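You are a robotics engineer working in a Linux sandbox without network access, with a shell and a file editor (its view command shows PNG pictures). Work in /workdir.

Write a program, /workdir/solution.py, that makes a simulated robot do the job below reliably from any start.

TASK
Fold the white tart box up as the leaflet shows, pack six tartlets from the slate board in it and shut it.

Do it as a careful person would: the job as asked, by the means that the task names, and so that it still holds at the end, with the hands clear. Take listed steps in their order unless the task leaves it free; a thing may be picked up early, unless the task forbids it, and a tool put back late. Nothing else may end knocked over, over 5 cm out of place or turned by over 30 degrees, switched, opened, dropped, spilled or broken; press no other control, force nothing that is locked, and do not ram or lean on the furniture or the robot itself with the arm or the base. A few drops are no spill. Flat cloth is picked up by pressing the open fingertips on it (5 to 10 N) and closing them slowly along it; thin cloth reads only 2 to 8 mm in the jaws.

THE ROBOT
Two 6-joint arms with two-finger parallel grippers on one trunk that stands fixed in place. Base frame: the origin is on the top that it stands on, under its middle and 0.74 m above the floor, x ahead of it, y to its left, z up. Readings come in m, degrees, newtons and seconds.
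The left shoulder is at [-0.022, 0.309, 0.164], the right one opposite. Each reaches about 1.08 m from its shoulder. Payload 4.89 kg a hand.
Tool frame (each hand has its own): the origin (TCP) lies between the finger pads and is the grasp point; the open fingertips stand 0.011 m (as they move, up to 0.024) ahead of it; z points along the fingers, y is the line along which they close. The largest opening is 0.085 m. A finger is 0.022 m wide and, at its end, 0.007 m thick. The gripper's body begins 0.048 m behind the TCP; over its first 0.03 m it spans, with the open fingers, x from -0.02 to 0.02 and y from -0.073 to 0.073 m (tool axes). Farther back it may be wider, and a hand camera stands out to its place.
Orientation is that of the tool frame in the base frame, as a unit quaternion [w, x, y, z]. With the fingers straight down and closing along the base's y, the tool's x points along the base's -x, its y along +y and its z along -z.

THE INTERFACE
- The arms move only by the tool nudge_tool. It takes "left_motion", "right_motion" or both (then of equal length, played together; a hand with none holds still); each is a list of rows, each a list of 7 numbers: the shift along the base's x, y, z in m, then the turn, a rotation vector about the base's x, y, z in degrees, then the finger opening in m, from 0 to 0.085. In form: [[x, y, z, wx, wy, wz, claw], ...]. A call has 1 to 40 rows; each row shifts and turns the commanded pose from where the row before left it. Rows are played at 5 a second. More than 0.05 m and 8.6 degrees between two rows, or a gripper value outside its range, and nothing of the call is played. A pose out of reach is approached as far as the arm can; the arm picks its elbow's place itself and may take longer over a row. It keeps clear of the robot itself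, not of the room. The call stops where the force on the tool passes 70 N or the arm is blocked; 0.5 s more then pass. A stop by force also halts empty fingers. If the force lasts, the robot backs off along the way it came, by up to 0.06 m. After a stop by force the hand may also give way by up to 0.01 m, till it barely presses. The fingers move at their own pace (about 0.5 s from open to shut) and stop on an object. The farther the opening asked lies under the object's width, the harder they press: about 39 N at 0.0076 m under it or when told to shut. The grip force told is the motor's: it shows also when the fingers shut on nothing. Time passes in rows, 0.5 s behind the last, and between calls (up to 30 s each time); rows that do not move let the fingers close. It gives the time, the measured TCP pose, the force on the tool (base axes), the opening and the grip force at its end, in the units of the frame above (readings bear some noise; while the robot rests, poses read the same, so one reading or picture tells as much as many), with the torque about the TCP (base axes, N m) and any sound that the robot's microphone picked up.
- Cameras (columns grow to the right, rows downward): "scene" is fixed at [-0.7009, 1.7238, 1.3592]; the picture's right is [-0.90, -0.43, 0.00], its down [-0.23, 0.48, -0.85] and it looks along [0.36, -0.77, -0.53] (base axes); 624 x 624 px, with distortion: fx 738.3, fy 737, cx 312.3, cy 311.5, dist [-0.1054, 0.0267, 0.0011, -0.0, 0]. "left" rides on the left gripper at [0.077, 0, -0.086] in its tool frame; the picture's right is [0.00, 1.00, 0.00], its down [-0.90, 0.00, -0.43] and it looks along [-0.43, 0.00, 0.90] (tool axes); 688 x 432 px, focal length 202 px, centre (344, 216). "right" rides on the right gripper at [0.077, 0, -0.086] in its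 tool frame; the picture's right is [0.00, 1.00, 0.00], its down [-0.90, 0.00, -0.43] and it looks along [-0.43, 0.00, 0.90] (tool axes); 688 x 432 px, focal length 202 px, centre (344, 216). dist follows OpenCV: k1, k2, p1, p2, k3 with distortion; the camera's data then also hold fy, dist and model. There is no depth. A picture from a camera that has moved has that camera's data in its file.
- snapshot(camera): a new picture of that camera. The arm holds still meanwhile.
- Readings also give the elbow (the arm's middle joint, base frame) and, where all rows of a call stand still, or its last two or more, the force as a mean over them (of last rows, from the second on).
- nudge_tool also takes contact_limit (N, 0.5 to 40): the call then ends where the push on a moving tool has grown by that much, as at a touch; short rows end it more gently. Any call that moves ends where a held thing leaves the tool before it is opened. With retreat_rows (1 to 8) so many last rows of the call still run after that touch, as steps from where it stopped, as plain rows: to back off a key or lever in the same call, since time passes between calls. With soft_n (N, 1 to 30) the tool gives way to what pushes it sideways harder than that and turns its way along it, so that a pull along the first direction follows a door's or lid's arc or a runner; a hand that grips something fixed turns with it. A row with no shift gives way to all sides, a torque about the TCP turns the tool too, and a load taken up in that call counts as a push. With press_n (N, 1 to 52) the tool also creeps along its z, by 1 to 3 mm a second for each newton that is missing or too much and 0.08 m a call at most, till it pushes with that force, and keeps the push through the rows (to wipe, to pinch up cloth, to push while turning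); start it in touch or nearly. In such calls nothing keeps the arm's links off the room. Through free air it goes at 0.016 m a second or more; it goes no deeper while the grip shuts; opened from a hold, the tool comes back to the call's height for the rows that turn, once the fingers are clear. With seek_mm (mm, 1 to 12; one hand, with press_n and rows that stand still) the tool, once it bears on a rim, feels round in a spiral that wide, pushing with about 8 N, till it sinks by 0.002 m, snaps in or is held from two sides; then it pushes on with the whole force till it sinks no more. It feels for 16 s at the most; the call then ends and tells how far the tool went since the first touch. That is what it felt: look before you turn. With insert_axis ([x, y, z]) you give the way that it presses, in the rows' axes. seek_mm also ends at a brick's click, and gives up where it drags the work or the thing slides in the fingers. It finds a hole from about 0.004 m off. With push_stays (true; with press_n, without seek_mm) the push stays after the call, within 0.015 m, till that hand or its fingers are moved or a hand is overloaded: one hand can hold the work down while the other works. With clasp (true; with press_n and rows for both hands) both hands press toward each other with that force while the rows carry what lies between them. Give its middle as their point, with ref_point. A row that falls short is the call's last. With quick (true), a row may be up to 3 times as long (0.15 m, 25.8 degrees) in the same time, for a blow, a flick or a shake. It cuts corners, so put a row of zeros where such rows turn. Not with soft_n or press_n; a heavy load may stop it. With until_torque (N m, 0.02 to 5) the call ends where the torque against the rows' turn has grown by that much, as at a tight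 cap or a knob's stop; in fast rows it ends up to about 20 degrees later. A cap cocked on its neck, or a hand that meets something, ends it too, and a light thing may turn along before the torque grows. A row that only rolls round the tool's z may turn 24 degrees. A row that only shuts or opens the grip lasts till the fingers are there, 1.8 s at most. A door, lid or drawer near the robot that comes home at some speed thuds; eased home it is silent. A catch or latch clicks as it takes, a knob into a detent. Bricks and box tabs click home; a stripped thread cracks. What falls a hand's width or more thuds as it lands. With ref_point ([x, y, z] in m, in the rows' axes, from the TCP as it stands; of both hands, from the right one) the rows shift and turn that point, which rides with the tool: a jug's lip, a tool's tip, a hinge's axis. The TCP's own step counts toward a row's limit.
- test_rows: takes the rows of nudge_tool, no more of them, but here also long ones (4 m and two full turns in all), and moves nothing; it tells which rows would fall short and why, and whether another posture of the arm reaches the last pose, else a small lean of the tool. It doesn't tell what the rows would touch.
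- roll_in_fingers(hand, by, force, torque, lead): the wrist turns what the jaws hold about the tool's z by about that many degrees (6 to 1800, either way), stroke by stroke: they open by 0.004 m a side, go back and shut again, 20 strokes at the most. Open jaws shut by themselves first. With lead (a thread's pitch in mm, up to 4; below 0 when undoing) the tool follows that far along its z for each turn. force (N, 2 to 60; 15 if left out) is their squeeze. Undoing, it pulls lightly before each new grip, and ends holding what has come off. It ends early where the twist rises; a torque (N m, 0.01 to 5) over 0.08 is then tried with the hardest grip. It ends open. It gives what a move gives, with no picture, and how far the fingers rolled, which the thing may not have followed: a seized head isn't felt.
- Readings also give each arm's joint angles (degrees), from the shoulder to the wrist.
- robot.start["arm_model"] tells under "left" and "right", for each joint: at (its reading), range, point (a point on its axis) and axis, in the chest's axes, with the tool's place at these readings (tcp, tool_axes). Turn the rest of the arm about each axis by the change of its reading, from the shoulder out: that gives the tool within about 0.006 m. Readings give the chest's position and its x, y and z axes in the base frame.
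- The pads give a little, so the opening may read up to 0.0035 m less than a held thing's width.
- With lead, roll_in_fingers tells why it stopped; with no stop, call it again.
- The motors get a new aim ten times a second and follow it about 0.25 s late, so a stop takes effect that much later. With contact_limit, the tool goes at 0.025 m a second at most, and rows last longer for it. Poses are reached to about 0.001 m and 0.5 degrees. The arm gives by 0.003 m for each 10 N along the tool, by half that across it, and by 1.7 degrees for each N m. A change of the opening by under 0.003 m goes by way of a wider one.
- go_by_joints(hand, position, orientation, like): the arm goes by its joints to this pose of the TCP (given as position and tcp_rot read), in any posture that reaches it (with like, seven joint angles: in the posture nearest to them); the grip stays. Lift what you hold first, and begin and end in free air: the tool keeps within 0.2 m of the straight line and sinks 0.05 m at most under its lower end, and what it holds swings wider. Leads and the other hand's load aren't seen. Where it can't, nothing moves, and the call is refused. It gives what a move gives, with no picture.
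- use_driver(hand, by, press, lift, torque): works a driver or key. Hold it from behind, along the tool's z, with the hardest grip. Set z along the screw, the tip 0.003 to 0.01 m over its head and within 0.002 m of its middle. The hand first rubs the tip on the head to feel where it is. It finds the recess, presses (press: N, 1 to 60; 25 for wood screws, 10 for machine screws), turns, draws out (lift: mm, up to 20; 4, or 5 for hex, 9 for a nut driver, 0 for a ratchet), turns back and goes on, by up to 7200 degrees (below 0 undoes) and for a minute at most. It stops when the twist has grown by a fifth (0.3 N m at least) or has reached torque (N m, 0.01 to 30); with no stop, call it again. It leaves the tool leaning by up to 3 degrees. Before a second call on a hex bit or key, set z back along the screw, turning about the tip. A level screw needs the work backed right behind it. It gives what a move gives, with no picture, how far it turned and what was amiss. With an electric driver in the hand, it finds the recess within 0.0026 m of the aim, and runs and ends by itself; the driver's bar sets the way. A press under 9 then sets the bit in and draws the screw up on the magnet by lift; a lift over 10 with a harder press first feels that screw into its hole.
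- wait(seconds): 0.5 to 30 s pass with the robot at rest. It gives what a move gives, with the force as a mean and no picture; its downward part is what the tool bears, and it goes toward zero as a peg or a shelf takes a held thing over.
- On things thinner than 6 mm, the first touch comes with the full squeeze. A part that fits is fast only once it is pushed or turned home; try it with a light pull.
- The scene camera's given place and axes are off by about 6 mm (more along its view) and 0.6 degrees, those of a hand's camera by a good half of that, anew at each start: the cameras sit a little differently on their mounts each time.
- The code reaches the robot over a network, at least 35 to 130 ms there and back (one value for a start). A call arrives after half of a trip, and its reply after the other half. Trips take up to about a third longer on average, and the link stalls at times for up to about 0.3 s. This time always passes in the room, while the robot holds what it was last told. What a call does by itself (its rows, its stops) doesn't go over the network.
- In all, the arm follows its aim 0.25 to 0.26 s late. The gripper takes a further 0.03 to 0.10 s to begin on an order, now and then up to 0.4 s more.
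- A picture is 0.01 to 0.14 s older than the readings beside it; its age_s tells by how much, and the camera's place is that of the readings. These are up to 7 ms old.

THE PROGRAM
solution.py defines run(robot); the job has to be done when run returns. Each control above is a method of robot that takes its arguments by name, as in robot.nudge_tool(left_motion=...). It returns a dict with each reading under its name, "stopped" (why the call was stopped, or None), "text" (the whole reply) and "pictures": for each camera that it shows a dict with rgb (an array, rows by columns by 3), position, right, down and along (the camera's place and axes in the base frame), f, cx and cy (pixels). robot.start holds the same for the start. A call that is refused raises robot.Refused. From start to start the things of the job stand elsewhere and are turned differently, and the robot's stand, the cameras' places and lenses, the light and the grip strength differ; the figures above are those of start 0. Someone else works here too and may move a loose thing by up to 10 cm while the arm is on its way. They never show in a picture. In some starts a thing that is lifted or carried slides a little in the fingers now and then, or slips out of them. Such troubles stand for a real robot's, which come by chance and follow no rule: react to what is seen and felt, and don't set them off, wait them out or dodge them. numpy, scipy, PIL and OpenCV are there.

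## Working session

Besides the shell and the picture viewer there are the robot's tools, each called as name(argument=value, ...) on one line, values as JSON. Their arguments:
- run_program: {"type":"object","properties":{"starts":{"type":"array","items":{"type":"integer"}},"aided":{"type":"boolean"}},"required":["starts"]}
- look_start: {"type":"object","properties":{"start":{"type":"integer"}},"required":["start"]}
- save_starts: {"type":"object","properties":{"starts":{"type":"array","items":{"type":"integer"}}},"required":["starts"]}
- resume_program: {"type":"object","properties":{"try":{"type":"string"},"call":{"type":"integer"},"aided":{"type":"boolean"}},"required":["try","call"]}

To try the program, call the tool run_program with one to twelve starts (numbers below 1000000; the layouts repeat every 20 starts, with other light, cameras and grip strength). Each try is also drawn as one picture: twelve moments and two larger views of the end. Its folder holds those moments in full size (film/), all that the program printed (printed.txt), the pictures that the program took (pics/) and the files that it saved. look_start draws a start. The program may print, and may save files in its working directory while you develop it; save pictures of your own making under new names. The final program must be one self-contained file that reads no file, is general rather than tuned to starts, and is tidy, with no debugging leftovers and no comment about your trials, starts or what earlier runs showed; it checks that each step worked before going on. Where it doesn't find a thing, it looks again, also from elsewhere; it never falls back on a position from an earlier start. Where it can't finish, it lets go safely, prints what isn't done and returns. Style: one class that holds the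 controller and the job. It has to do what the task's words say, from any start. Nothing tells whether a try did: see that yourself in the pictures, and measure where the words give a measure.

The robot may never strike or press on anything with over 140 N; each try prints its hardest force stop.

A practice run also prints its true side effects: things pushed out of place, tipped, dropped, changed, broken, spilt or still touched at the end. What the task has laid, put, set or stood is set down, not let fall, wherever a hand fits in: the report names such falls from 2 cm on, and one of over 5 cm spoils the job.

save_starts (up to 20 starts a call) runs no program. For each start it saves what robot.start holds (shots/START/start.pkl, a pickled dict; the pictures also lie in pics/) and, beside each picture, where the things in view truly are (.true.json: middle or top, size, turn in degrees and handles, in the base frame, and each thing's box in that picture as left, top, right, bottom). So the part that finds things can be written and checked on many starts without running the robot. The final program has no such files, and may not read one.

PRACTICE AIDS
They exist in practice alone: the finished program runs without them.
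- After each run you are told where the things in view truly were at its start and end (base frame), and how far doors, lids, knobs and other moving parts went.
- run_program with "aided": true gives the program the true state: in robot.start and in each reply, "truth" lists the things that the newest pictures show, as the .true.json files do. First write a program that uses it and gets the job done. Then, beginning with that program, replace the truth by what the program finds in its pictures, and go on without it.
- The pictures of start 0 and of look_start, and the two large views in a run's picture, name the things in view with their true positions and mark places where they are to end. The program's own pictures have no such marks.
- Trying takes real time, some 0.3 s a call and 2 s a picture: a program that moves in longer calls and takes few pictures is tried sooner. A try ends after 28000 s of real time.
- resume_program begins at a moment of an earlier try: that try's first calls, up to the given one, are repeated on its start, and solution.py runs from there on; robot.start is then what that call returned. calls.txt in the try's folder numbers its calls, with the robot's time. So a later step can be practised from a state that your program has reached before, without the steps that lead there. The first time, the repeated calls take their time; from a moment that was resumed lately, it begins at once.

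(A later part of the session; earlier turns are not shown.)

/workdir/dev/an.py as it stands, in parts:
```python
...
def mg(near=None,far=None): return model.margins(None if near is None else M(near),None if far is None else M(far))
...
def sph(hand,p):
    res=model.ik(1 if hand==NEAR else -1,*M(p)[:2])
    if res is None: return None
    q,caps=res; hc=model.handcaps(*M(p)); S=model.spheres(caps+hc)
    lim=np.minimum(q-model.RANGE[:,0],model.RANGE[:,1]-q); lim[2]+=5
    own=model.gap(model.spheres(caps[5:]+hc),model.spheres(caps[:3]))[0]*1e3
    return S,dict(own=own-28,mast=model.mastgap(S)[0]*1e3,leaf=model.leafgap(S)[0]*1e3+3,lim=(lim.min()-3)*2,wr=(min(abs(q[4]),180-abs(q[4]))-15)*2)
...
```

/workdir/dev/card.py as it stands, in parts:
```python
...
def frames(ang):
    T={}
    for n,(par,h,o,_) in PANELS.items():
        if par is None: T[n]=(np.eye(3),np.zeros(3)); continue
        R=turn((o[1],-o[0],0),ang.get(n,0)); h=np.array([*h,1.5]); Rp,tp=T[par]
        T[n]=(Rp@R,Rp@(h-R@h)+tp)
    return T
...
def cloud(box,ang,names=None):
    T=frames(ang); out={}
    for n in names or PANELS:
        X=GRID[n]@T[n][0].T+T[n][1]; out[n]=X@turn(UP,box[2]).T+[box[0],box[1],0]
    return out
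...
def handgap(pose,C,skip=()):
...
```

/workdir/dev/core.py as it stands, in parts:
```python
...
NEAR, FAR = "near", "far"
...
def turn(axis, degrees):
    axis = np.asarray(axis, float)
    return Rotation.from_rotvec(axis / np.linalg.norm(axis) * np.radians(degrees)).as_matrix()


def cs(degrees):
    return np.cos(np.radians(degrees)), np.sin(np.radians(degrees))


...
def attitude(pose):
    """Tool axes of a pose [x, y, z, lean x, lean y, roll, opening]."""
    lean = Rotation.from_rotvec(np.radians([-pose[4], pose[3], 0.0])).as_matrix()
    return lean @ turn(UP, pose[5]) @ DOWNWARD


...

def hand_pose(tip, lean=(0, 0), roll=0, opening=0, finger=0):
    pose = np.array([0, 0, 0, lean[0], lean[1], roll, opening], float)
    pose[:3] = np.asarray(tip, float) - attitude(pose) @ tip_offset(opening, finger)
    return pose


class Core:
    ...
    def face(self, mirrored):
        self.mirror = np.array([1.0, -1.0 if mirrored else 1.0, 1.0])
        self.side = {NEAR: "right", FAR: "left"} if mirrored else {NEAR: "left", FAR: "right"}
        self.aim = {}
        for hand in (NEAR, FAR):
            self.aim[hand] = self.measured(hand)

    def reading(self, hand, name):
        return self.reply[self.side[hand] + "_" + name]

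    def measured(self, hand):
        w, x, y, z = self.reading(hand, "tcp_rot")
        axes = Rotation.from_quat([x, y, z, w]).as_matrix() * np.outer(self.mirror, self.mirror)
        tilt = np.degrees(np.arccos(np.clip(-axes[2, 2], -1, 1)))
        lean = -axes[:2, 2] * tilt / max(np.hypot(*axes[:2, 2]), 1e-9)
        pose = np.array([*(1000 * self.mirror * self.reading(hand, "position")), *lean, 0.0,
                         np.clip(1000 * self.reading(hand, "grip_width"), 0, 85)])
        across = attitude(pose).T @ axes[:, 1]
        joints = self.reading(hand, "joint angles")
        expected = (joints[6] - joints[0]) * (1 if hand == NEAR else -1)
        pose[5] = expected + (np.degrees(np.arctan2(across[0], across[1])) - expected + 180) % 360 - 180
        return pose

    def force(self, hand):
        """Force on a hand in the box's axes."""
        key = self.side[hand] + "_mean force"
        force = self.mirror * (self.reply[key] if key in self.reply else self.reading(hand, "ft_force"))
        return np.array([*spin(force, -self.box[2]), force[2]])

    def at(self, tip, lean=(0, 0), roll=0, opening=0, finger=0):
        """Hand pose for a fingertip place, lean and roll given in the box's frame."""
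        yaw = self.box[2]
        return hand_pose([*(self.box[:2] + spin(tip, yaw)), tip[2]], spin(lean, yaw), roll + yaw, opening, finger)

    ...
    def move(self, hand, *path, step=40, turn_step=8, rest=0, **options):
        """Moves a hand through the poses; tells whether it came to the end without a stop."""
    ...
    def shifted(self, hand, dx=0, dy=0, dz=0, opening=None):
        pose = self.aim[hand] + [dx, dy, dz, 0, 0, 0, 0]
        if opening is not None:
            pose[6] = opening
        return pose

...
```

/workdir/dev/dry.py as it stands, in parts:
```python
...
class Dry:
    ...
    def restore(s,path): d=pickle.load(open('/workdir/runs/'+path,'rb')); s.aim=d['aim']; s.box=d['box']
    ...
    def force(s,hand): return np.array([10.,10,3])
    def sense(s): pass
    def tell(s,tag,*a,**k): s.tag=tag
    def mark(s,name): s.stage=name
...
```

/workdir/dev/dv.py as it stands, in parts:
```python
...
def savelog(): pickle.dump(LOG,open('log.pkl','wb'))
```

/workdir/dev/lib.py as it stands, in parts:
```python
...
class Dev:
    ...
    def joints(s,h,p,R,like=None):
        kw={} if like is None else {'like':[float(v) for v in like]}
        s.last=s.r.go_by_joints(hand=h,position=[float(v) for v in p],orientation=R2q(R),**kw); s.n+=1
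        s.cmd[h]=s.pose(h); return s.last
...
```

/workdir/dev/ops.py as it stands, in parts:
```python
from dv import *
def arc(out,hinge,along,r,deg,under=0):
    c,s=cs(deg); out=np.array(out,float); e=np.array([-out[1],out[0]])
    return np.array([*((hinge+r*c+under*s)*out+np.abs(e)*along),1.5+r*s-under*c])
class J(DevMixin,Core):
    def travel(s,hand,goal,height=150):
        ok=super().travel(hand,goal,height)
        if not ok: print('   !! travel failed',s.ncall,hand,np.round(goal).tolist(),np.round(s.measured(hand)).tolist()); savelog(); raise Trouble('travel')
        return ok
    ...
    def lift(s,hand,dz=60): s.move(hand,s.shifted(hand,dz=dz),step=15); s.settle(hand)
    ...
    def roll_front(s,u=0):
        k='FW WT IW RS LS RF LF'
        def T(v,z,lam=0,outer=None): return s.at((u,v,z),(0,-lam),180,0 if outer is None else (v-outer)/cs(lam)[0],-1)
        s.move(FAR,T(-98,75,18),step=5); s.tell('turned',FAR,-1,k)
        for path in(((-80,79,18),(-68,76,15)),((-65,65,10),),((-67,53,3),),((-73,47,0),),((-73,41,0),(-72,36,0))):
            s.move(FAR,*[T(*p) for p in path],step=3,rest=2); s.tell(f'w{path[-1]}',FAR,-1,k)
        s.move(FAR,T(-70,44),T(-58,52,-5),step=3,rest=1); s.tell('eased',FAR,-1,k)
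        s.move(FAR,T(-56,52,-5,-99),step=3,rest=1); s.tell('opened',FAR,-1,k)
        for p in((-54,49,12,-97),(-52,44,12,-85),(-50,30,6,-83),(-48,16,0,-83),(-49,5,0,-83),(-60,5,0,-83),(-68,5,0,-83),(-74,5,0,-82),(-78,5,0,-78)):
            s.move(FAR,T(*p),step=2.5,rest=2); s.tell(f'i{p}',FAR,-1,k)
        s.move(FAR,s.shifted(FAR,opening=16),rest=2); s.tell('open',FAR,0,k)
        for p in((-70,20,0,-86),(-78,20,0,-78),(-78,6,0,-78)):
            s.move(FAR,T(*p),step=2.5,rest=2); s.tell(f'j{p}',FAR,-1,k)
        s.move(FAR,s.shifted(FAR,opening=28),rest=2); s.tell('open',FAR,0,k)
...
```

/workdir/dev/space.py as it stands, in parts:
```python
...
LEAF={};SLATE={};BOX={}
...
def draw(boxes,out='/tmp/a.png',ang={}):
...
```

```bash
cd /workdir; head -4 runs/036_start13/printed.txt; grep -c '\.\.' runs/036_start13/printed.txt; cat dev/space.py dev/an.py; tail -5 runs/036_start13/calls.txt
```

```text
1:turned [-1.6, -98.7, 74.5] F[0.8, -1.3, 0.7] w0.2 FW=74 WT=5 IW=21 RS=79 LS=80 RF=87 LF=86 [131.8, 206.2, -1.5] 
2:w(-68, 76, 15) [-2.5, -68.4, 75.7] F[-1.0, -2.3, 1.3] w0.2 FW=92 WT=8 IW=25 RS=79 LS=79 RF=97 LF=98 [131.8, 206.0, -1.5] 
3:w(-65, 65, 10) [-1.2, -64.1, 67.6] F[1.0, -1.1, 6.9] w0.2 FW=93 WT=13 IW=35 RS=79 LS=79 RF=104 LF=105 [131.8, 206.0, -1.6] 
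4:w(-67, 53, 3) [-1.4, -65.3, 58.2] F[0.4, 1.2, 11.7] w0.2 FW=93 WT=26 IW=41 RS=79 LS=79 RF=104 LF=104 [131.8, 206.0, -1.6] 
0
import sys; sys.path.insert(0,'/workdir/dev')
from an import *
import json,glob,cv2,re
def things(k):
    T={}
    fs=glob.glob(f'/workdir/shots/{k}/pics/*.true.json')
    for f in fs:
        for t in json.load(open(f))['things']: T[(t['name'],tuple(t['centre']) if t['name']=='tartlet' else 0)]=t
    for f in glob.glob(f'/workdir/runs/014_start{k}/*.pkl'):
        r=pickle.load(open(f,'rb'))
        if isinstance(r,dict):
            for t in r.get('truth',[]): T[(t['name'],tuple(t['centre']) if t['name']=='tartlet' else 0)]=t
    return T
def rect(t,m):
    a,b=np.array(t['size'][:2])*500
    return np.array([(np.array(t['centre'][:2])*1000+spin(p,t['yaw']))*[1,m] for p in((a,b),(-a,b),(-a,-b),(a,-b))])
LEAF={};SLATE={};BOX={}
for k in range(20):
    T=things(k); m=-1 if k in(5,7,9,15) else 1
    if ('tart box leaflet',0) in T: LEAF[k]=rect(T['tart box leaflet',0],m)
    if ('slate board',0) in T: SLATE[k]=rect(T['slate board',0],m)
    if ('white tart box',0) in T:
        t=T['white tart box',0]; BOX[k]=np.array([t['centre'][0]*1000,t['centre'][1]*1000*m,t['yaw'] if m>0 else (360-t['yaw'])%360-180])
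def draw(boxes,out='/tmp/a.png',ang={}):
    im=np.full((900,800,3),255,np.uint8); px=lambda P:np.round((np.array(P)[...,:2]*[1,-1]+[280,600])).astype(np.int32)
    for k,r in LEAF.items(): cv2.polylines(im,[px(r)],1,(0,0,255) if k in(5,7,9,15) else (0,140,255)); 
    for k,r in SLATE.items(): cv2.polylines(im,[px(r)],1,(90,90,90))
    for c,r in(((0,0),45),((60,420),70),((60,420),235)): cv2.circle(im,tuple(map(int,px(c))),r,(0,0,0))
    for b,col in zip(boxes,[(255,0,0),(0,150,0),(200,0,200)]*9):
        T=card.frames(ang)
        for n,p in card.PANELS.items():
            X=np.array([[*q,1.5] for q in p[3]])@T[n][0].T+T[n][1]; cv2.polylines(im,[px([spin(x,b[2])+b[:2] for x in X])],1,col)
    cv2.imwrite(out,im)
if __name__=='__main__':
    print(sorted(LEAF),sorted(SLATE),{k:np.round(v).astype(int).tolist() for k,v in BOX.items()})
    draw([np.array([105,175,22.]),np.array([108,205,-12.])],ang=dict(RS=79,LS=79))
import sys; sys.path.insert(0,'/workdir/dev')
from core import *; import model, pickle
def M(p): return (p[:3]/1000,attitude(p),p[6]/1000)
def mg(near=None,far=None): return model.margins(None if near is None else M(near),None if far is None else M(far))
if __name__=='__main__':
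    L=pickle.load(open(sys.argv[1]+'/log.pkl','rb')); calls=[int(a) for a in sys.argv[2:]]
    for st,n,h,part,other,box in L:
        if n in calls:
            for i in sorted({len(part)//3,2*len(part)//3,len(part)-1}):
                p=part[i]; print(n,i,h,np.round(p).astype(int).tolist(),mg(p,other) if h==NEAR else mg(other,p))
import card
def sph(hand,p):
    res=model.ik(1 if hand==NEAR else -1,*M(p)[:2])
    if res is None: return None
    q,caps=res; hc=model.handcaps(*M(p)); S=model.spheres(caps+hc)
    lim=np.minimum(q-model.RANGE[:,0],model.RANGE[:,1]-q); lim[2]+=5
    own=model.gap(model.spheres(caps[5:]+hc),model.spheres(caps[:3]))[0]*1e3
    return S,dict(own=own-28,mast=model.mastgap(S)[0]*1e3,leaf=model.leafgap(S)[0]*1e3+3,lim=(lim.min()-3)*2,wr=(min(abs(q[4]),180-abs(q[4]))-15)*2)
class F(Core):
    def __init__(s,box): s.box=np.array(box,float)
def best(hand,make,leans,rolls,others=(),extra=None,top=3,cap=25):
    res=[]
    O=[sph(FAR if hand==NEAR else NEAR,o)[0] for o in others]
    for l in leans:
        for r in rolls:
            worst={}
            for i,p in enumerate(make(l,r)):
                x=sph(hand,p)
                if x is None: worst={'ik':-999}; break
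                S,m=x
                if O: m['NF']=min(model.gap(S,o)[0]*1e3 for o in O)-8
                if extra and min(m.values())>-10: m.update(extra(i,p))
                for k,v in m.items(): worst[k]=min(worst.get(k,999),v)
                if min(worst.values())<-25: break
            res.append((min(min(worst.values()),cap)-0.05*np.hypot(*l),l,r,{k:round(v) for k,v in worst.items() if v<40}))
    res.sort(key=lambda x:-x[0]); return [(l,r,m) for _,l,r,m in res[:top]]
LEANS=[(a,b) for a in range(-30,31,10) for b in range(-30,31,10) if np.hypot(a,b)<37]
def earpath(s,sg,end,l,roll,z):
    out=[]
    for deg in(-25,20,60,100,145):
        c,si=cs(deg); along=np.array([-sg*si,end*c]); back=np.array([sg*c,end*si]); b=spin(back,-roll)
        half=1.5+abs(b[0])*11+abs(b[1])*11
        out.append(s.at((*(np.array([106.5*sg,78.2*end])+along*32+back*half),z),l,roll))
    return out
ROLLS={NEAR:(45,0,-45,-90,-135,-180),FAR:(-45,0,45,90,135,180)}
def holder(s,hand,others,uvs,C,top=2):
    res=[]
    for uv in uvs:
        for l,r,m in best(hand,lambda l,r:[s.at((*uv,3),l,r)],LEANS,ROLLS[hand],others,extra=lambda i,p:{'card':card.handgap(p,C,skip=[('*','pad'),('base','plate'),('FW','plate'),('WT','plate'),('IW','plate'),('BW','plate')])[0]*2},top=1):
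            res.append((min(list(m.values())+[25])-0.05*np.hypot(*l),uv,l,r,m))
    res.sort(key=lambda x:-x[0]); return [x[1:] for x in res[:top]]

def earpose(s,sg,end,deg,lean,roll,z=14,r=30):
    R=attitude([0,0,0,*lean,roll]); rise=(46-z)/-R[2,2]
    corners=np.array([R@[x,y*(7 if h==0 else 12),-h] for x in(-11,11) for y in(-1,1) for h in(0,8,rise)])
    c,si=cs(deg); along=np.array([-sg*si,end*c]); back=np.array([sg*c,end*si])
    depth=corners[:,:2]@back; wgt=np.exp(-(depth-depth.min())/2); touch=wgt@corners[:,:2]/wgt.sum()
    return s.at((*(np.array([106.5*sg,78.2*end])+along*(r-touch@along)+back*(1.5-depth.min())),z),lean,roll)
221 441.2 s nudge_tool
222 443.5 s nudge_tool
223 444.9 s nudge_tool
224 447.1 s nudge_tool
225 449.2 s nudge_tool
```

```bash
cd /workdir; python - <<'E'
import sys; sys.path.insert(0,'dev')
from space import *
for k in sorted(LEAF): print(k,np.round(LEAF[k]).astype(int).tolist(), np.round(SLATE[k]).astype(int).tolist() if k in SLATE else None)
draw([np.array([155,60,0.]),np.array([150,40,-8.])],ang=dict(RS=90,LS=90,FW=90,WT=90,IW=90,RF=90,LF=90,RB=88,LB=88))
E
```

```text
0 [[511, -110], [504, 310], [311, 306], [318, -114]] None
1 [[507, -96], [616, 310], [429, 360], [320, -46]] None
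2 [[490, -124], [606, 279], [420, 332], [304, -71]] [[212, -263], [214, -103], [-26, -99], [-28, -259]]
3 [[454, -95], [498, 323], [306, 343], [262, -75]] None
4 [[610, -81], [595, 339], [402, 333], [417, -87]] None
6 [[608, -6], [471, 391], [288, 328], [425, -69]] [[296, -128], [137, -142], [158, -382], [317, -368]]
8 [[498, -28], [542, 390], [350, 410], [306, -8]] None
10 [[562, -6], [562, 414], [368, 414], [368, -6]] None
11 [[588, -107], [617, 312], [424, 325], [395, -94]] [[156, -69], [22, -156], [152, -357], [286, -270]]
12 [[565, -133], [558, 287], [365, 283], [372, -137]] [[296, -209], [236, -61], [14, -151], [74, -299]]
13 [[529, -112], [565, 307], [373, 324], [337, -95]] [[280, -248], [250, -91], [14, -136], [44, -293]]
14 [[486, 15], [501, 435], [308, 441], [293, 21]] [[144, -76], [108, -232], [342, -286], [378, -130]]
16 [[614, -106], [555, 310], [364, 284], [423, -132]] [[218, -356], [307, -224], [108, -90], [19, -222]]
17 [[618, -81], [603, 339], [410, 333], [425, -87]] None
18 [[597, -194], [619, 226], [427, 236], [405, -184]] [[71, -72], [38, -228], [273, -278], [306, -122]]
19 [[504, -108], [519, 312], [326, 318], [311, -102]] None
```

View /tmp/a.png

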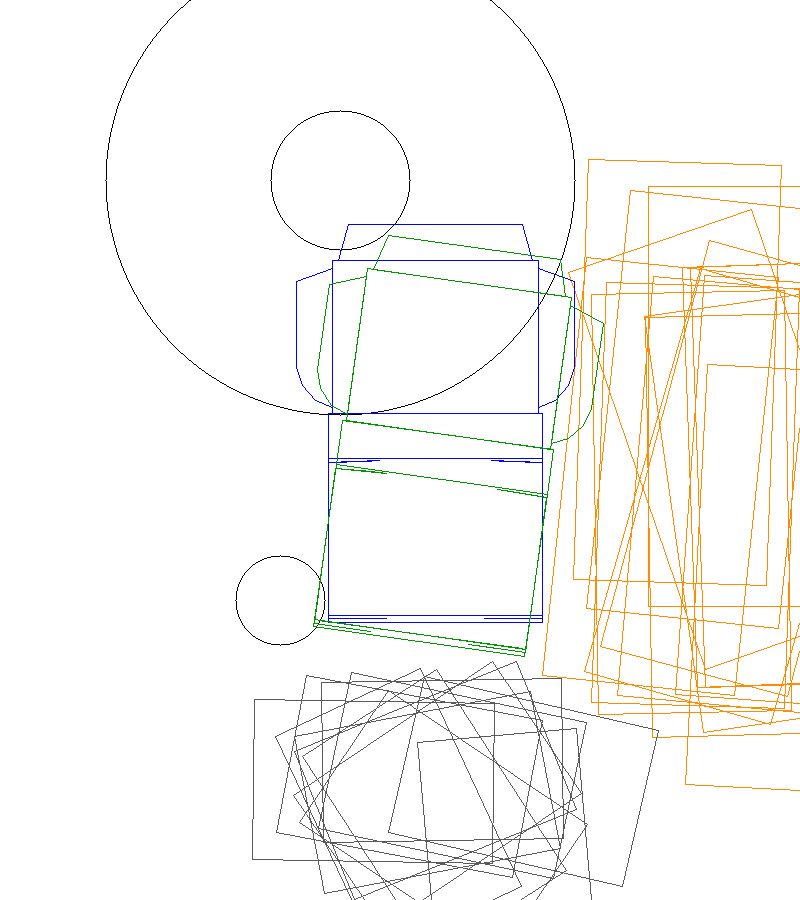

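```bash
cd /workdir; python - <<'E'
s=open('dev/ops.py').read()
a=s.index("LBL=")
s=s[:a]+'''    def sweep_pose(s,hinge,flat,up,deg,lean,roll,z,rise,back_off=False):
        flat=np.array(flat,float); up=np.array(up,float)
        R=attitude([0,0,0,*lean,roll]); finger=np.sign(R[:2,1]@up); rise=rise/-R[2,2]
        corners=np.array([R@[x,finger*y,-h] for x in(-11,11) for y,h in((0,0),(7,0),(12,8),(12,rise),(0,rise))])
        c,si=cs(deg); along=c*flat+si*up; back=si*flat-c*up; r=np.interp(deg,[90,150],[25,30])
        depth=corners[:,:2]@back; wgt=np.exp(-(depth-depth.min())/2); touch=wgt@corners[:,:2]/wgt.sum()
        tip=along*(r-touch@along)+back*(1.5-depth.min())
        outside=5.5 if back_off else np.interp(deg,[115,150],[15,2])
        opening=max(outside+tip@up,0)*np.clip((deg-35)/35,0,1)
        return s.at((*(tip+hinge),z),lean,roll,opening,finger)
    def lid_pose(s,deg,depth,lean,w,u=60,r=234.5,roll=0):
        """Rear pad on the end edge of the flap, its lowest tip corner depth below it."""
        R=attitude([0,0,0,*lean,roll]); finger=np.sign(R[1,1]); low=-11*np.sign(R[2,0])*R[:,0]
        return s.at(arc((0,1),81.5,u,r,deg)+R[:,2]*depth-low*[0,1,1],lean,roll,w,finger)
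'''+s[a:]
open('dev/ops.py','w').write(s)
E
cat > /tmp/q.py <<'E'
import sys; sys.path.insert(0,'/workdir/dev')
from an import *
import ops
class G(ops.J):
    def __init__(s,box): s.box=np.array(box,float)
s=G((157,28,0))
for u in(0,40,60):
  for roll in(0,180):
    fw=s.at((u,-78.2,14),(0,0),roll,9); print('FW grip',u,roll,mg(None,fw))
fw=s.at((30,-78.2,14),(0,0),180,9)
for roll in(0,-180):
  for lx in(10,20,30):
    for deg,ly,d,w in((0,20,2,80),(35,20,2,80),(12,25,30,80),(60,10,25,60),(88,0,55,20)):
        p=s.lid_pose(deg,d,(lx,ly),w,roll=roll); print(roll,lx,deg,np.round(p).astype(int).tolist(),mg(p,fw).split('F:q')[0],mg(p,fw).split('NF:')[-1])
E
python /tmp/q.py
```

```text
FW grip 0 0 F:q[55, 2, 140, 142, 90, 55] own 142(6,2) mast 26(13) leaf 19(1)
FW grip 0 180 F:q[55, 2, 140, 142, 90, -125] own 142(6,2) mast 55(14) leaf 19(1)
FW grip 40 0 F:q[50, 4, 138, 142, 90, 50] own 151(6,2) mast 55(13) leaf 26(1)
FW grip 40 180 F:q[50, 4, 138, 142, 90, -130] own 151(6,2) mast 91(14) leaf 26(1)
FW grip 60 0 F:q[48, 5, 137, 142, 90, 48] own 156(6,2) mast 71(13) leaf 29(1)
FW grip 60 180 F:q[48, 5, 137, 142, 90, -132] own 156(6,2) mast 109(14) leaf 9(13)
0 10 0 [220, 310, 27, 10, 20, 0, 80] N:q[-34, -41, 162, 101, 79, -35]! own -28(13,1) mast 79(3) leaf 40(14)  230(2,6)
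0 10 35 [220, 268, 161, 10, 20, 0, 80] N:q[-20, -49, 143, 78, 75, -22] own 38(13,1) mast 152(2) leaf 76(2)  214(10,11)
0 10 12 [216, 296, 53, 10, 25, 0, 80] N:q[-36, -47, 159, 88, 76, -39] own -50(13,1) mast 66(3) leaf 54(14)  221(2,6)
0 10 60 [216, 196, 206, 10, 10, 0, 60] N:q[13, -37, 134, 90, 78, 12] own 125(8,1) mast 165(1) leaf 80(2)  150(11,6)
0 10 88 [212, 108, 207, 10, 0, 0, 20] N:q[37, -18, 124, 98, 84, 36] own 213(6,2) mast 134(13) leaf 63(1)  56(11,6)
0 20 0 [223, 311, 28, 20, 20, 0, 80] N:q[-26, -24, 157, 106, 81, -29] own -1(13,1) mast 123(3) leaf 21(14)  225(1,11)
0 20 35 [223, 268, 162, 20, 20, 0, 80] N:q[-16, -37, 140, 77, 77, -19] own 55(8,1) mast 165(2) leaf 77(14)  215(10,11)
0 20 12 [214, 296, 56, 20, 25, 0, 80] N:q[-29, -31, 155, 94, 78, -32] own -18(13,1) mast 104(3) leaf 40(14)  227(1,11)
0 20 60 [216, 197, 208, 20, 10, 0, 60] N:q[11, -30, 130, 82, 77, 9] own 118(8,1) mast 164(1) leaf 89(0)  153(11,6)
0 20 88 [206, 108, 211, 20, 0, 0, 20] N:q[33, -15, 121, 89, 79, 32] own 216(8,1) mast 147(13) leaf 68(1)  58(11,6)
0 30 0 [226, 311, 29, 30, 20, 0, 80] N:q[-22, -11, 151, 104, 83, -24] own 30(13,1) mast 165(3) leaf 0(14)  223(1,11)
0 30 35 [226, 268, 163, 30, 20, 0, 80] N:q[-13, -27, 136, 75, 78, -17] own 63(8,1) mast 161(3) leaf 57(14)  216(10,11)
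0 30 12 [213, 297, 58, 30, 25, 0, 80] N:q[-24, -19, 150, 93, 80, -28] own 11(13,1) mast 139(3) leaf 24(14)  224(1,11)
0 30 60 [215, 197, 210, 30, 10, 0, 60] N:q[10, -23, 127, 75, 76, 6] own 113(8,1) mast 164(1) leaf 87(14)  155(11,7)
0 30 88 [202, 108, 215, 30, 0, 0, 20] N:q[31, -11, 118, 80, 75, 27] own 204(8,1) mast 162(13) leaf 71(1)  61(11,6)
-180 10 0 [220, 310, 27, 10, 20, -180, 80] N:q[-34, -41, 162, 101, 79, 145]! own 4(5,0) mast 79(3) leaf -0(13)  230(2,6)
-180 10 35 [220, 268, 161, 10, 20, -180, 80] N:q[-20, -49, 143, 78, 75, 158] own 44(10,1) mast 152(2) leaf 56(13)  214(8,11)
-180 10 12 [216, 296, 53, 10, 25, -180, 80] N:q[-36, -47, 159, 88, 76, 141] own -17(14,1) mast 66(3) leaf 14(13)  221(2,6)
-180 10 60 [216, 196, 206, 10, 10, -180, 60] N:q[13, -37, 134, 90, 78, -168] own 125(10,1) mast 165(1) leaf 80(13)  150(9,6)
-180 10 88 [212, 108, 207, 10, 0, -180, 20] N:q[37, -18, 124, 98, 84, -144] own 213(6,2) mast 167(6) leaf 63(1)  56(9,6)
-180 20 0 [223, 311, 28, 20, 20, -180, 80] N:q[-26, -24, 157, 106, 81, 151] own 37(14,1) mast 123(3) leaf -21(13)  225(1,11)
-180 20 35 [223, 268, 162, 20, 20, -180, 80] N:q[-16, -37, 140, 77, 77, 161] own 55(10,1) mast 165(2) leaf 35(13)  215(8,11)
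-180 20 12 [214, 296, 56, 20, 25, -180, 80] N:q[-29, -31, 155, 94, 78, 148] own 13(14,1) mast 104(3) leaf -3(13)  227(1,11)
-180 20 60 [216, 197, 208, 20, 10, -180, 60] N:q[11, -30, 130, 82, 77, -171] own 118(10,1) mast 164(1) leaf 62(13)  153(9,6)
-180 20 88 [206, 108, 211, 20, 0, -180, 20] N:q[33, -15, 121, 89, 79, -148] own 216(10,1) mast 177(8) leaf 64(13)  58(9,6)
-180 30 0 [226, 311, 29, 30, 20, -180, 80] N:q[-22, -11, 151, 104, 83, 156] own 65(14,1) mast 165(3) leaf -41(13)  223(1,11)
-180 30 35 [226, 268, 163, 30, 20, -180, 80] N:q[-13, -27, 136, 75, 78, 163] own 63(10,1) mast 161(3) leaf 16(13)  216(8,11)
-180 30 12 [213, 297, 58, 30, 25, -180, 80] N:q[-24, -19, 150, 93, 80, 152] own 40(14,1) mast 139(3) leaf -17(13)  224(1,11)
-180 30 60 [215, 197, 210, 30, 10, -180, 60] N:q[10, -23, 127, 75, 76, -174]! own 113(10,1) mast 164(1) leaf 46(13)  155(9,7)
-180 30 88 [202, 108, 215, 30, 0, -180, 20] N:q[31, -11, 118, 80, 75, -153] own 204(10,1) mast 173(8) leaf 53(13)  61(9,6)
```

```bash
cd /workdir; cat > /tmp/q.py <<'E'
import sys; sys.path.insert(0,'/workdir/dev')
from an import *
import ops
class G(ops.J):
    def __init__(s,box): s.box=np.array(box,float)
s=G((157,28,0))
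fw=s.at((20,-78.2,14),(0,0),180,9)
def short(hand,p,other,ang=None,skip=()):
    S,m=sph(hand,p); O=sph(FAR if hand==NEAR else NEAR,other)[0]
    m['NF']=model.gap(S,O)[0]*1e3-8
    o={k:round(v) for k,v in m.items() if v<30}
    if ang is not None: o['card']=card.handgap(p,card.cloud(s.box,ang),skip)
    return o
BASE=dict(RS=89,LS=89,FW=90,WT=90,IW=90,RF=90,LF=90,RB=88,LB=88)
if __name__=='__main__':
  for roll in(0,-20):
    for lx in(5,12,20):
      for deg,ly,d,w in((0,15,2,70),(35,15,2,70),(10,22,25,80),(60,10,25,50),(88,0,25,20)):
        p=s.lid_pose(deg,d,(lx,ly),w,u=120,r=189,roll=roll); print(roll,lx,deg,np.round(p).astype(int).tolist(),short(NEAR,p,fw,dict(BASE,BW=deg),[('RW','pad')]))
E
python /tmp/q.py
```

```text
0 5 0 [279, 268, 25, 5, 15, 0, 70] {'own': 8, 'leaf': -1, 'lim': 16, 'card': (4.4, 'LID', 'pad')}
0 5 35 [279, 234, 133, 5, 15, 0, 70] {'card': (4.6, 'LID', 'pad')}
0 5 10 [277, 254, 39, 5, 22, 0, 80] {'own': 3, 'leaf': 5, 'lim': 17, 'card': (4.5, 'LID', 'pad')}
0 5 60 [277, 179, 166, 5, 10, 0, 50] {'card': (4.2, 'LID', 'pad')}
0 5 88 [277, 106, 191, 5, 0, 0, 20] {'card': (2.7, 'LID', 'pad')}
0 12 0 [281, 269, 26, 12, 15, 0, 70] {'leaf': -15, 'lim': 26, 'card': (4.4, 'LID', 'pad')}
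0 12 35 [281, 234, 134, 12, 15, 0, 70] {'card': (4.2, 'LID', 'pad')}
0 12 10 [276, 254, 40, 12, 22, 0, 80] {'own': 18, 'leaf': -6, 'lim': 26, 'card': (3.6, 'LID', 'pad')}
0 12 60 [277, 179, 168, 12, 10, 0, 50] {'card': (2.8, 'LID', 'pad')}
0 12 88 [277, 106, 192, 12, 0, 0, 20] {'card': (-0.2, 'LID', 'pad')}
0 20 0 [283, 269, 27, 20, 15, 0, 70] {'leaf': -31, 'card': (5.7, 'LID', 'pad')}
0 20 35 [283, 234, 135, 20, 15, 0, 70] {'leaf': 15, 'card': (4.4, 'LID', 'pad')}
0 20 10 [275, 255, 42, 20, 22, 0, 80] {'leaf': -18, 'card': (1.9, 'LID', 'pad')}
0 20 60 [276, 179, 169, 20, 10, 0, 50] {'card': (0.8, 'LID', 'pad')}
0 20 88 [277, 106, 193, 20, 0, 0, 20] {'card': (-1.0, 'LID', 'pad')}
-20 5 0 [267, 267, 24, 5, 15, -20, 70] {'own': -2, 'leaf': 7, 'lim': 14, 'card': (5.4, 'LID', 'pad')}
-20 5 35 [267, 233, 133, 5, 15, -20, 70] {'card': (5.2, 'LID', 'pad')}
-20 5 10 [263, 253, 39, 5, 22, -20, 80] {'own': -2, 'leaf': 13, 'lim': 14, 'card': (5.3, 'LID', 'pad')}
-20 5 60 [268, 184, 166, 5, 10, -20, 50] {'card': (6.9, 'LID', 'pad')}
-20 5 88 [274, 110, 191, 5, 0, -20, 20] {'card': (5.5, 'RW', 'plate')}
-20 12 0 [269, 275, 27, 12, 15, -20, 70] {'own': 30, 'leaf': 0, 'lim': 23, 'card': (5.3, 'LID', 'pad')}
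-20 12 35 [269, 240, 135, 12, 15, -20, 70] {'card': (5.8, 'LID', 'pad')}
-20 12 10 [263, 261, 41, 12, 22, -20, 80] {'own': 14, 'leaf': 10, 'lim': 22, 'card': (5.4, 'LID', 'pad')}
-20 12 60 [268, 184, 168, 12, 10, -20, 50] {'card': (7.1, 'LID', 'pad')}
-20 12 88 [273, 110, 192, 12, 0, -20, 20] {'card': (5.7, 'RW', 'plate')}
-20 20 0 [272, 275, 29, 20, 15, -20, 70] {'leaf': -16, 'card': (5.9, 'LID', 'pad')}
-20 20 35 [272, 241, 137, 20, 15, -20, 70] {'leaf': 29, 'card': (5.3, 'LID', 'pad')}
-20 20 10 [262, 261, 44, 20, 22, -20, 80] {'leaf': -2, 'card': (4.3, 'LID', 'pad')}
-20 20 60 [268, 184, 171, 20, 10, -20, 50] {'card': (6.4, 'LID', 'pad')}
-20 20 88 [274, 110, 194, 20, 0, -20, 20] {'card': (5.6, 'RW', 'plate')}
```

```bash
cd /workdir; cat > /tmp/q2.py <<'E'
import sys; sys.path.insert(0,'/tmp')
from q import *
LID=dict(BASE,BW=79,LID=11)
for hu,hl,hr in((-20,(0,0),180),(-25,(-8,0),180),(20,(0,0),0)):
  hold=s.at((hu,90,180),hl,hr,3); print('HOLD',hu,hl,hr,short(FAR,hold,s.lid_pose(88,25,(10,0),3,u=120,r=189,roll=-20)))
  for sg,roll in((1,-180),(1,0),(-1,0)):
    for lx in(15,25):
      worst={}
      for deg in(-30,0,40,70,90,120,150,168):
        p=s.sweep_pose((103*sg,90),(sg,0),(0,-1),deg,(sg*lx,0),roll,160,26)
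        k='RW' if sg>0 else 'LW'
        o=short(NEAR,p,hold,dict(LID,**{k:max(deg,0)}),[(k,'pad'),(k,'plate'),('LID','pad'),('FL','pad')])
        for kk,v in o.items():
            vv=v[0] if kk=='card' else v
            if vv<worst.get(kk,(999,))[0]: worst[kk]=(vv,deg)+(v[1:] if kk=='card' else ())
      print('  ',sg,roll,lx,worst)
E
python /tmp/q2.py
```

```text
HOLD -20 (0, 0) 180 {'mast': 22, 'leaf': 7, 'NF': -18}
   1 -180 15 {'leaf': (-15, 40), 'NF': (-29, 168), 'card': (-3.2, 168, 'FL', 'palm')}
   1 -180 25 {'leaf': (-37, 40), 'lim': (26, -30), 'NF': (-8, 168), 'card': (0.4, 168, 'FL', 'knuckle')}
   1 0 15 {'NF': (-38, 90), 'card': (-3.2, 168, 'FL', 'palm'), 'leaf': (27, 40)}
   1 0 25 {'NF': (-38, 168), 'card': (0.4, 168, 'FL', 'knuckle'), 'leaf': (6, 40)}
   -1 0 15 {'leaf': (19, 168), 'NF': (-28, 168), 'card': (-3.2, 168, 'FL', 'palm'), 'mast': (19, 90)}
   -1 0 25 {'leaf': (24, 168), 'NF': (-8, 168), 'card': (0.4, 168, 'FL', 'knuckle'), 'mast': (15, 120)}
HOLD -25 (-8, 0) 180 {'mast': -12, 'leaf': 4, 'NF': -7}
   1 -180 15 {'leaf': (-15, 40), 'NF': (-5, 168), 'card': (-3.2, 168, 'FL', 'palm')}
   1 -180 25 {'leaf': (-37, 40), 'lim': (26, -30), 'card': (0.4, 168, 'FL', 'knuckle'), 'NF': (17, 168)}
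   1 0 15 {'NF': (-32, 168), 'card': (-3.2, 168, 'FL', 'palm'), 'leaf': (27, 40)}
   1 0 25 {'NF': (-26, 168), 'card': (0.4, 168, 'FL', 'knuckle'), 'leaf': (6, 40)}
   -1 0 15 {'leaf': (19, 168), 'NF': (-38, 168), 'card': (-3.2, 168, 'FL', 'palm'), 'mast': (19, 90)}
   -1 0 25 {'leaf': (24, 168), 'NF': (-29, 168), 'card': (0.4, 168, 'FL', 'knuckle'), 'mast': (15, 120)}
HOLD 20 (0, 0) 0 {'leaf': 11, 'NF': -21}
   1 -180 15 {'leaf': (-15, 40), 'NF': (-28, 168), 'card': (-3.2, 168, 'FL', 'palm')}
   1 -180 25 {'leaf': (-37, 40), 'lim': (26, -30), 'NF': (-8, 168), 'card': (0.4, 168, 'FL', 'knuckle')}
   1 0 15 {'NF': (-48, 168), 'card': (-3.2, 168, 'FL', 'palm'), 'leaf': (27, 40)}
   1 0 25 {'NF': (-39, 168), 'card': (0.4, 168, 'FL', 'knuckle'), 'leaf': (6, 40)}
   -1 0 15 {'leaf': (19, 168), 'NF': (-29, 168), 'card': (-3.2, 168, 'FL', 'palm'), 'mast': (19, 90)}
   -1 0 25 {'leaf': (24, 168), 'NF': (-8, 168), 'card': (0.4, 168, 'FL', 'knuckle'), 'mast': (15, 120)}
```

```bash
cd /workdir; python - <<'E'
s=open('dev/core.py').read()
s=s.replace('''def hand_pose(tip,''','''def lean_and_roll(axes, about):
    """Lean and roll of tool axes; of the rolls that fit, the one nearest to about."""
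    tilt = np.degrees(np.arccos(np.clip(-axes[2, 2], -1, 1)))
    lean = -axes[:2, 2] * tilt / max(np.hypot(*axes[:2, 2]), 1e-9)
    across = attitude([0, 0, 0, *lean, 0]).T @ axes[:, 1]
    return lean, about + (np.degrees(np.arctan2(across[0], across[1])) - about + 180) % 360 - 180


def hand_pose(tip,''')
a=s.index("        tilt = np.degrees(np.arccos(np.clip(-axes[2, 2], -1, 1)))\n        lean = -axes[:2, 2] * tilt / max(np.hypot(*axes[:2, 2]), 1e-9)\n        pose"); b=s.index("    def force(self")
s=s[:a]+'''        joints = self.reading(hand, "joint angles")
        lean, roll = lean_and_roll(axes, (joints[6] - joints[0]) * (1 if hand == NEAR else -1))
        return np.array([*(1000 * self.mirror * self.reading(hand, "position")), *lean, roll,
                         np.clip(1000 * self.reading(hand, "grip_width"), 0, 85)])

'''+s[b:]
open('dev/core.py','w').write(s)

s=open('dev/ops.py').read()
s=s.replace("from dv import *\n","from dv import *\nimport card\n")
a=s.index("    def sweep_pose"); b=s.index("    def lid_pose")
s=s[:a]+s[b:]
a=s.index("        s.move(FAR,s.shifted(FAR,opening=16),rest=2); s.tell('open',FAR,0,k)"); b=s.index("    def lid_pose")
s=s[:a]+'''    def lock_roll(s,u=0):
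        k='FW WT IW RS LS RF LF'
        s.move(FAR,s.at((u,-78,7),(0,0),180,18),s.at((u,-78,60),(0,0),180,18),s.at((u,-76,58),(0,0),180,0),step=10,rest=1); s.tell('above',FAR,0,k)
        for z in(42,36):
            s.move(FAR,s.at((u,-76,z),(0,0),180,0),step=3,rest=2); s.tell(f'press{z}',FAR,0,k)
        s.move(FAR,s.at((u,-76,60),(0,0),180,0),step=8,rest=1); s.tell('pressed',FAR,0,k)
'''+s[b:]
a=s.index("LBL=")
s=s[:a]+'''    def in_panel(s,panel,angles,point,lean,roll,opening,finger=0,twist=0):
        """Fingers along a lid panel, from its far end, closing across it; point is in the flat blank's axes."""
        R,t=card.frames(angles)[panel]; c,si=cs(lean); z=np.array([-si,-c,0]); y=np.array([0,0,-1.0 if abs(roll)<90 else 1.0])
        axes=R@turn((0,1,0),twist)@np.column_stack([np.cross(y,z),y,z])
        return s.at(R@np.array(point,float)+t,*lean_and_roll(axes,roll),opening,finger)
    def carry(s,hand,goals,tip,lean,roll):
        path=[]
        for g in goals:
            for b in np.linspace(s.box,g,3)[1:]:
                s.box=b; path.append(s.at(tip,lean,roll,0))
        s.move(hand,*path,step=10,turn_step=2,rest=2); s.tell('slid',hand,0,'RS')
    def raise_lid(s):
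        k='BW LID FL RW'
        def P(deg,depth=2,ly=15,w=70,r=188,dz=0): return s.lid_pose(deg,depth,(10,ly),w,120,r,-20)+[0,0,dz,0,0,0,0]
        s.travel(NEAR,P(0,r=197,dz=12),100); dz=-1.5
        for i in range(4):
            s.move(NEAR,P(0,r=197,dz=dz),step=3,rest=2); f=s.force(NEAR)[2]
            if 0.8<f<5: break
            dz+=(f-2.5)/3.5 if f>0.8 else -1
        r=186
        for i in range(6):
            s.move(NEAR,P(0,r=r,dz=dz),step=1.5,rest=2); f=s.force(NEAR)[1]
            if abs(f-5)<1.5: break
            r-=np.clip((5-f)/2,-2,3)
        s.tell(f'edge dz{dz:.1f} r{r:.1f}',NEAR,1,k)
        for d in((3,6,10),(15,20,25,30,36)):
            s.move(NEAR,*[P(a,r=r-a/20,dz=dz) for a in d],step=5,rest=2); s.tell(f'pass1 {d[-1]}',NEAR,1,k)
        s.move(NEAR,P(24,r=r+2),P(14,r=r+8),P(8,r=200),P(3,r=204,ly=20,w=80),step=8,rest=1); s.tell('back',NEAR,1,k)
        s.move(NEAR,P(10,20,22,80,191),step=5,rest=1); s.tell('under',NEAR,1,k)
        s.move(NEAR,*[P(a,20,ly,w,188) for a,ly,w in((18,22,80),(26,20,75),(35,18,70),(45,15,60))],step=8,rest=1); s.tell('45',NEAR,1,k)
        s.move(NEAR,*[P(a,d,ly,w,187) for a,d,ly,w in((55,22,12,50),(65,24,8,45),(75,26,4,40),(85,28,0,35))],s.in_panel('RW',dict(BW=89,LID=10),(124,241,0),15,0,24,1),step=8,rest=1); s.tell('up',NEAR,1,k)
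    def wing_grip(s,sg,deg,w=0,BW=50,LID=40,up=0):
        k='RW' if sg>0 else 'LW'
        return s.in_panel(k,{'BW':BW,'LID':LID,k:deg},(124*sg,241+up,1.5),15*sg,-sg*0.01 if sg>0 else -180,w)
    def crease_lid(s):
        k='BW LID FL RW'
        s.move(NEAR,s.wing_grip(1,0,0,89,10),step=3,rest=3); s.tell('gripped',NEAR,0,k)
        s.move(NEAR,*[s.wing_grip(1,0,0,b,l) for b,l in((75,28),(60,46),(45,64),(32,80),(20,92))],step=4,rest=2); s.tell('creased',NEAR,0,k)
        s.move(NEAR,*[s.wing_grip(1,0,0,b,l) for b,l in((30,72),(40,56),(50,40))],step=4,rest=2); s.tell('upright',NEAR,0,k)
    def turn_wing(s,sg):
        k='BW LID FL '+('RW' if sg>0 else 'LW')
        s.move(NEAR,*[s.wing_grip(sg,a) for a in range(8,121,8)],rest=2); s.tell('wing',NEAR,0,k)
        s.move(NEAR,*[s.wing_grip(sg,a) for a in range(112,63,-8)],s.wing_grip(sg,64,24),s.wing_grip(sg,64,24,up=85),step=20); s.tell('free',NEAR,0,k)
    def pinch_pose(s,sg,deg,more=0,up=0):
        psi=np.interp(deg,[60,90,120,150],[40,28,10,0]); c,si=cs(deg); cp,sp=cs(psi); r=np.interp(deg,[110,160],[35.5,25])
        front=np.array([r*c,np.maximum(35.5*si,0)])+np.array([sp,cp])*1.5
        w=(front[1]+1.5+11*sp)/cp; mid=front-np.array([sp,cp])*w/2
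        return s.in_panel('LID',dict(BW=50,LID=40),(sg*(103+mid[0]),243+up,1.5+mid[1]),27*sg,0 if sg>0 else -180,np.clip(w+more,0,85),0,sg*psi)
    def pinch_wing(s,sg):
        k='BW LID FL '+('RW' if sg>0 else 'LW')
        s.move(NEAR,s.pinch_pose(sg,62,30,85),step=20,rest=1); s.move(NEAR,s.pinch_pose(sg,62,30),step=12,rest=1); s.tell('astride',NEAR,0,k)
        for d in((62,75,90),(105,120,135),(150,160,170)):
            s.move(NEAR,*[s.pinch_pose(sg,a) for a in d],step=4,turn_step=4,rest=2); s.tell(f'pinch{d[-1]}',NEAR,0,k)
        s.move(NEAR,s.pinch_pose(sg,180,-10),rest=3); s.tell('flat',NEAR,0,k)
        s.move(NEAR,*[s.pinch_pose(sg,a,m) for a,m in((165,2),(150,4),(135,6),(120,8),(105,10),(90,14),(80,24))],s.pinch_pose(sg,80,24,85),step=12,turn_step=6); s.tell('free',NEAR,0,k)
    def flap_grip(s,BW,LID,FL,w=0,up=0,u=-10): return s.in_panel('FL',dict(BW=BW,LID=LID,FL=FL),(u,292+up,1.5),0,-180,w)
    def fold_flap(s):
        k='BW LID FL RW LW'
        s.move(NEAR,s.flap_grip(50,40,0,70,40),step=20,rest=1); s.move(NEAR,s.flap_grip(50,40,0,70),s.flap_grip(50,40,0,30),s.flap_grip(50,40,0,0),step=10,rest=3); s.tell('gripped',NEAR,0,k)
        s.move(NEAR,*[s.flap_grip(*a) for a in np.linspace((50,40,0),(30,10,110),12)[1:]],step=15,rest=2); s.tell('flap',NEAR,0,k)
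        s.move(NEAR,*[s.flap_grip(*a) for a in np.linspace((30,10,110),(42,25,60),6)[1:]],s.flap_grip(42,25,60,30),s.flap_grip(42,25,60,80,40),step=15,rest=2); s.tell('free',NEAR,0,k)
'''+s[a:]
open('dev/ops.py','w').write(s)
E
cat > solution.py <<'E'
import sys; sys.path.insert(0,'/workdir/dev')
from ops import *
def run(robot):
    s=J(robot); s.restore('036_start13/state_rolled.pkl'); s.face(False); s.aim[FAR][6]=28; s.sense()
    s.lock_roll(); s.mark('locked')
    G=((45,-78.2,14),(10,0),180)
    s.move(FAR,s.at((45,-78.2,60),*G[1:],30),step=15); s.move(FAR,s.at(*G,30),step=12); s.move(FAR,s.at(*G,0),rest=2)
    s.lift(NEAR,100)
    s.carry(FAR,[(155,130,4),(157,75,2),(157,28,0)],*G); s.sense(); s.mark('Q')
    s.raise_lid(); s.mark('lid'); s.crease_lid(); s.mark('creased')
    s.turn_wing(1); s.mark('rw1'); s.pinch_wing(1); s.mark('rw2')
    s.travel(NEAR,s.wing_grip(-1,0,70,up=85),260); s.move(NEAR,s.wing_grip(-1,0,70),s.wing_grip(-1,0,30),s.wing_grip(-1,0),step=12,rest=3); s.tell('lw',NEAR,0,'BW LID LW')
    s.turn_wing(-1); s.mark('lw1'); s.pinch_wing(-1); s.mark('lw2'); s.fold_flap(); s.mark('flap'); savelog()
E
sed -i 's/    def sense(s): pass/    def sense(s): pass\n    def face(s,m): pass/' dev/dry.py; python dev/dry.py 15
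```

```text
:lock_roll far leaf 6 [130, 128, 31, 0, 0, 178, 18]
locked: far leaf 8 [142, 129, 84, 2, 0, 178, 8]
locked:lift near NF 15 [206, 245, 128, 29, 0, 0, 0]
locked:carry far leaf 0 [206, -50, 38, 10, 0, 180, 0]
Q:raise_lid/travel/travel near leaf 9 [268, 282, 38, 10, 15, -20, 70]
Q:raise_lid near leaf 3 [268, 281, 24, 10, 15, -20, 70]
Q:raise_lid near own 8 [264, 257, 63, 10, 22, -20, 80]
lid:crease_lid near leaf 11 [287, 100, 144, 15, -21, 3, 0]
rw2:turn_wing near mast -15 [44, 113, 174, -6, -14, -112, 0]
lw1:pinch_wing near mast -7 [42, 115, 258, -7, -12, -122, 27]
52 calls
```

```bash
cd /workdir; cat > /tmp/q2.py <<'E'
import sys; sys.path.insert(0,'/tmp')
from q import *
LID=dict(BASE,BW=50,LID=40)
for by in(28,48):
  s.box=np.array([157,by,0.]); fw=s.at((45,-78.2,14),(10,0),180,9); print('Y',by)
  for sg in(1,-1):
    k='RW' if sg>0 else 'LW'
    if by==48 and sg>0: continue
    for a in(0,60,90,120):
        p=s.wing_grip(sg,a,3); print(k,a,np.round(p).astype(int).tolist(),short(NEAR,p,fw,dict(LID,**{k:a}),[(k,'pad'),(k,'plate')]))
    for a,m in((62,30),(62,0),(90,0),(120,0),(150,0),(170,0)):
        p=s.pinch_pose(sg,a,m); print(k,'pinch',a,np.round(p).astype(int).tolist(),short(NEAR,p,fw,dict(LID,**{k:a}),[(k,'pad'),('LID','pad'),('FL','pad')]),card.handgap(p,card.cloud(s.box,dict(LID,**{k:a}),[k])),card.handgap(p,card.cloud(s.box,dict(LID,**{k:a}),['LID'])))
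for a in((50,40,0),(40,25,55),(30,10,110)):
    p=s.flap_grip(*a,3); print('FL',a,np.round(p).astype(int).tolist(),short(NEAR,p,fw,dict(LID,BW=a[0],LID=a[1],FL=a[2],RW=88,LW=88),[('FL','pad'),('FL','plate')]))
E
python /tmp/q2.py
```

```text
Y 28
RW 0 [287, 139, 174, 15, 0, 0, 3] {'card': (9.0, 'LID', 'pad')}
RW 60 [274, 115, 174, 8, -13, -60, 3] {'card': (9.0, 'LID', 'pad')}
RW 90 [260, 111, 174, 0, -15, -90, 3] {'NF': 26, 'card': (8.9, 'LID', 'pad')}
RW 120 [246, 115, 174, -7, -13, -120, 3] {'card': (-0.8, 'FL', 'palm')}
RW pinch 62 [265, 130, 163, 21, 17, 39, 83] {'card': (11.0, 'FL', 'palm')} (15.0, 'RW', 'pad') (12.8, 'LID', 'pad')
RW pinch 62 [268, 132, 170, 21, 17, 39, 53] {'card': (7.0, 'RW', 'plate')} (0.0, 'RW', 'pad') (1.5, 'LID', 'pad')
RW pinch 90 [258, 128, 171, 24, 13, 28, 49] {'card': (7.0, 'RW', 'plate')} (0.0, 'RW', 'pad') (1.2, 'LID', 'pad')
RW pinch 120 [251, 126, 173, 27, 5, 10, 36] {'card': (3.5, 'FL', 'knuckle')} (0.2, 'RW', 'pad') (0.7, 'LID', 'pad')
RW pinch 150 [247, 130, 174, 27, 0, 0, 21] {'card': (0.0, 'LID', 'knuckle')} (-0.0, 'RW', 'pad') (0.0, 'LID', 'pad')
RW pinch 170 [246, 135, 174, 27, 0, 0, 9] {'card': (0.0, 'LID', 'knuckle')} (-0.0, 'RW', 'pad') (0.0, 'LID', 'pad')
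LW 0 [27, 139, 174, -15, 0, -180, 3] {'leaf': 23, 'card': (9.0, 'LID', 'pad')}
LW 60 [40, 115, 174, -8, -13, -120, 3] {'mast': -12, 'leaf': 20, 'card': (9.0, 'LID', 'pad')}
LW 90 [54, 111, 174, 0, -15, -90, 3] {'mast': 0, 'leaf': 21, 'card': (8.9, 'LID', 'pad')}
LW 120 [68, 115, 174, 7, -13, -60, 3] {'leaf': 27, 'card': (-0.8, 'FL', 'palm')}
LW pinch 62 [49, 130, 163, -21, 17, -219, 83] {'leaf': 21, 'card': (11.0, 'FL', 'palm')} (15.0, 'LW', 'pad') (12.8, 'LID', 'pad')
LW pinch 62 [46, 132, 170, -21, 17, -219, 53] {'leaf': 22, 'card': (7.0, 'LW', 'plate')} (0.0, 'LW', 'pad') (1.5, 'LID', 'pad')
LW pinch 90 [56, 128, 171, -24, 13, -208, 49] {'leaf': 23, 'card': (7.0, 'LW', 'plate')} (-0.0, 'LW', 'pad') (1.2, 'LID', 'pad')
LW pinch 120 [63, 126, 173, -27, 5, -190, 36] {'leaf': 25, 'card': (3.5, 'FL', 'knuckle')} (0.2, 'LW', 'pad') (0.7, 'LID', 'pad')
LW pinch 150 [67, 130, 174, -27, 0, -180, 21] {'leaf': 25, 'card': (0.0, 'LID', 'knuckle')} (-0.0, 'LW', 'pad') (0.0, 'LID', 'pad')
LW pinch 170 [68, 135, 174, -27, 0, -180, 9] {'leaf': 25, 'card': (0.0, 'LID', 'knuckle')} (-0.0, 'LW', 'pad') (0.0, 'LID', 'pad')
Y 48
LW 0 [27, 159, 174, -15, 0, -180, 3] {'leaf': 23, 'card': (9.0, 'LID', 'pad')}
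LW 60 [40, 135, 174, -8, -13, -120, 3] {'mast': 8, 'leaf': 20, 'card': (9.0, 'LID', 'pad')}
LW 90 [54, 131, 174, 0, -15, -90, 3] {'mast': 14, 'leaf': 21, 'card': (8.9, 'LID', 'pad')}
LW 120 [68, 135, 174, 7, -13, -60, 3] {'leaf': 29, 'card': (-0.8, 'FL', 'palm')}
LW pinch 62 [49, 150, 163, -21, 17, -219, 83] {'leaf': 21, 'lim': 27, 'card': (11.0, 'FL', 'palm')} (15.0, 'LW', 'pad') (12.8, 'LID', 'pad')
LW pinch 62 [46, 152, 170, -21, 17, -219, 53] {'leaf': 21, 'lim': 29, 'card': (7.0, 'LW', 'plate')} (0.0, 'LW', 'pad') (1.5, 'LID', 'pad')
LW pinch 90 [56, 148, 171, -24, 13, -208, 49] {'leaf': 22, 'card': (7.0, 'LW', 'plate')} (0.0, 'LW', 'pad') (1.2, 'LID', 'pad')
LW pinch 120 [63, 146, 173, -27, 5, -190, 36] {'leaf': 25, 'card': (3.5, 'FL', 'knuckle')} (0.2, 'LW', 'pad') (0.7, 'LID', 'pad')
LW pinch 150 [67, 150, 174, -27, 0, -180, 21] {'leaf': 25, 'card': (0.0, 'LID', 'knuckle')} (-0.0, 'LW', 'pad') (0.0, 'LID', 'pad')
LW pinch 170 [68, 155, 174, -27, 0, -180, 9] {'leaf': 24, 'card': (0.0, 'LID', 'knuckle')} (-0.0, 'LW', 'pad') (0.0, 'LID', 'pad')
FL (50, 40, 0) [147, 159, 225, 0, 0, -180, 3] {'card': (10.6, 'LID', 'pad')}
FL (40, 25, 55) [147, 211, 201, 0, -30, -180, 3] {'card': (10.6, 'LID', 'pad')}
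FL (30, 10, 110) [147, 255, 141, 0, -60, -180, 3] {'NF': 27, 'card': (6.9, 'LID', 'pad')}
```

```bash
cd /workdir; python - <<'E'
s=open('solution.py').read()
s=s.replace("    s.travel(NEAR,s.wing_grip(-1,0,70,up=85),260)","    s.carry(FAR,[(157,50,0)],*G); s.sense()\n    s.travel(NEAR,s.wing_grip(-1,0,70,up=85),260)")
open('solution.py','w').write(s)
E
python dev/dry.py 5
```

```text
locked:carry far leaf 0 [206, -50, 38, 10, 0, 180, 0]
Q:raise_lid near leaf 3 [268, 281, 24, 10, 15, -20, 70]
rw2:carry far leaf 0 [206, -45, 38, 10, 0, 180, 0]
53 calls
```

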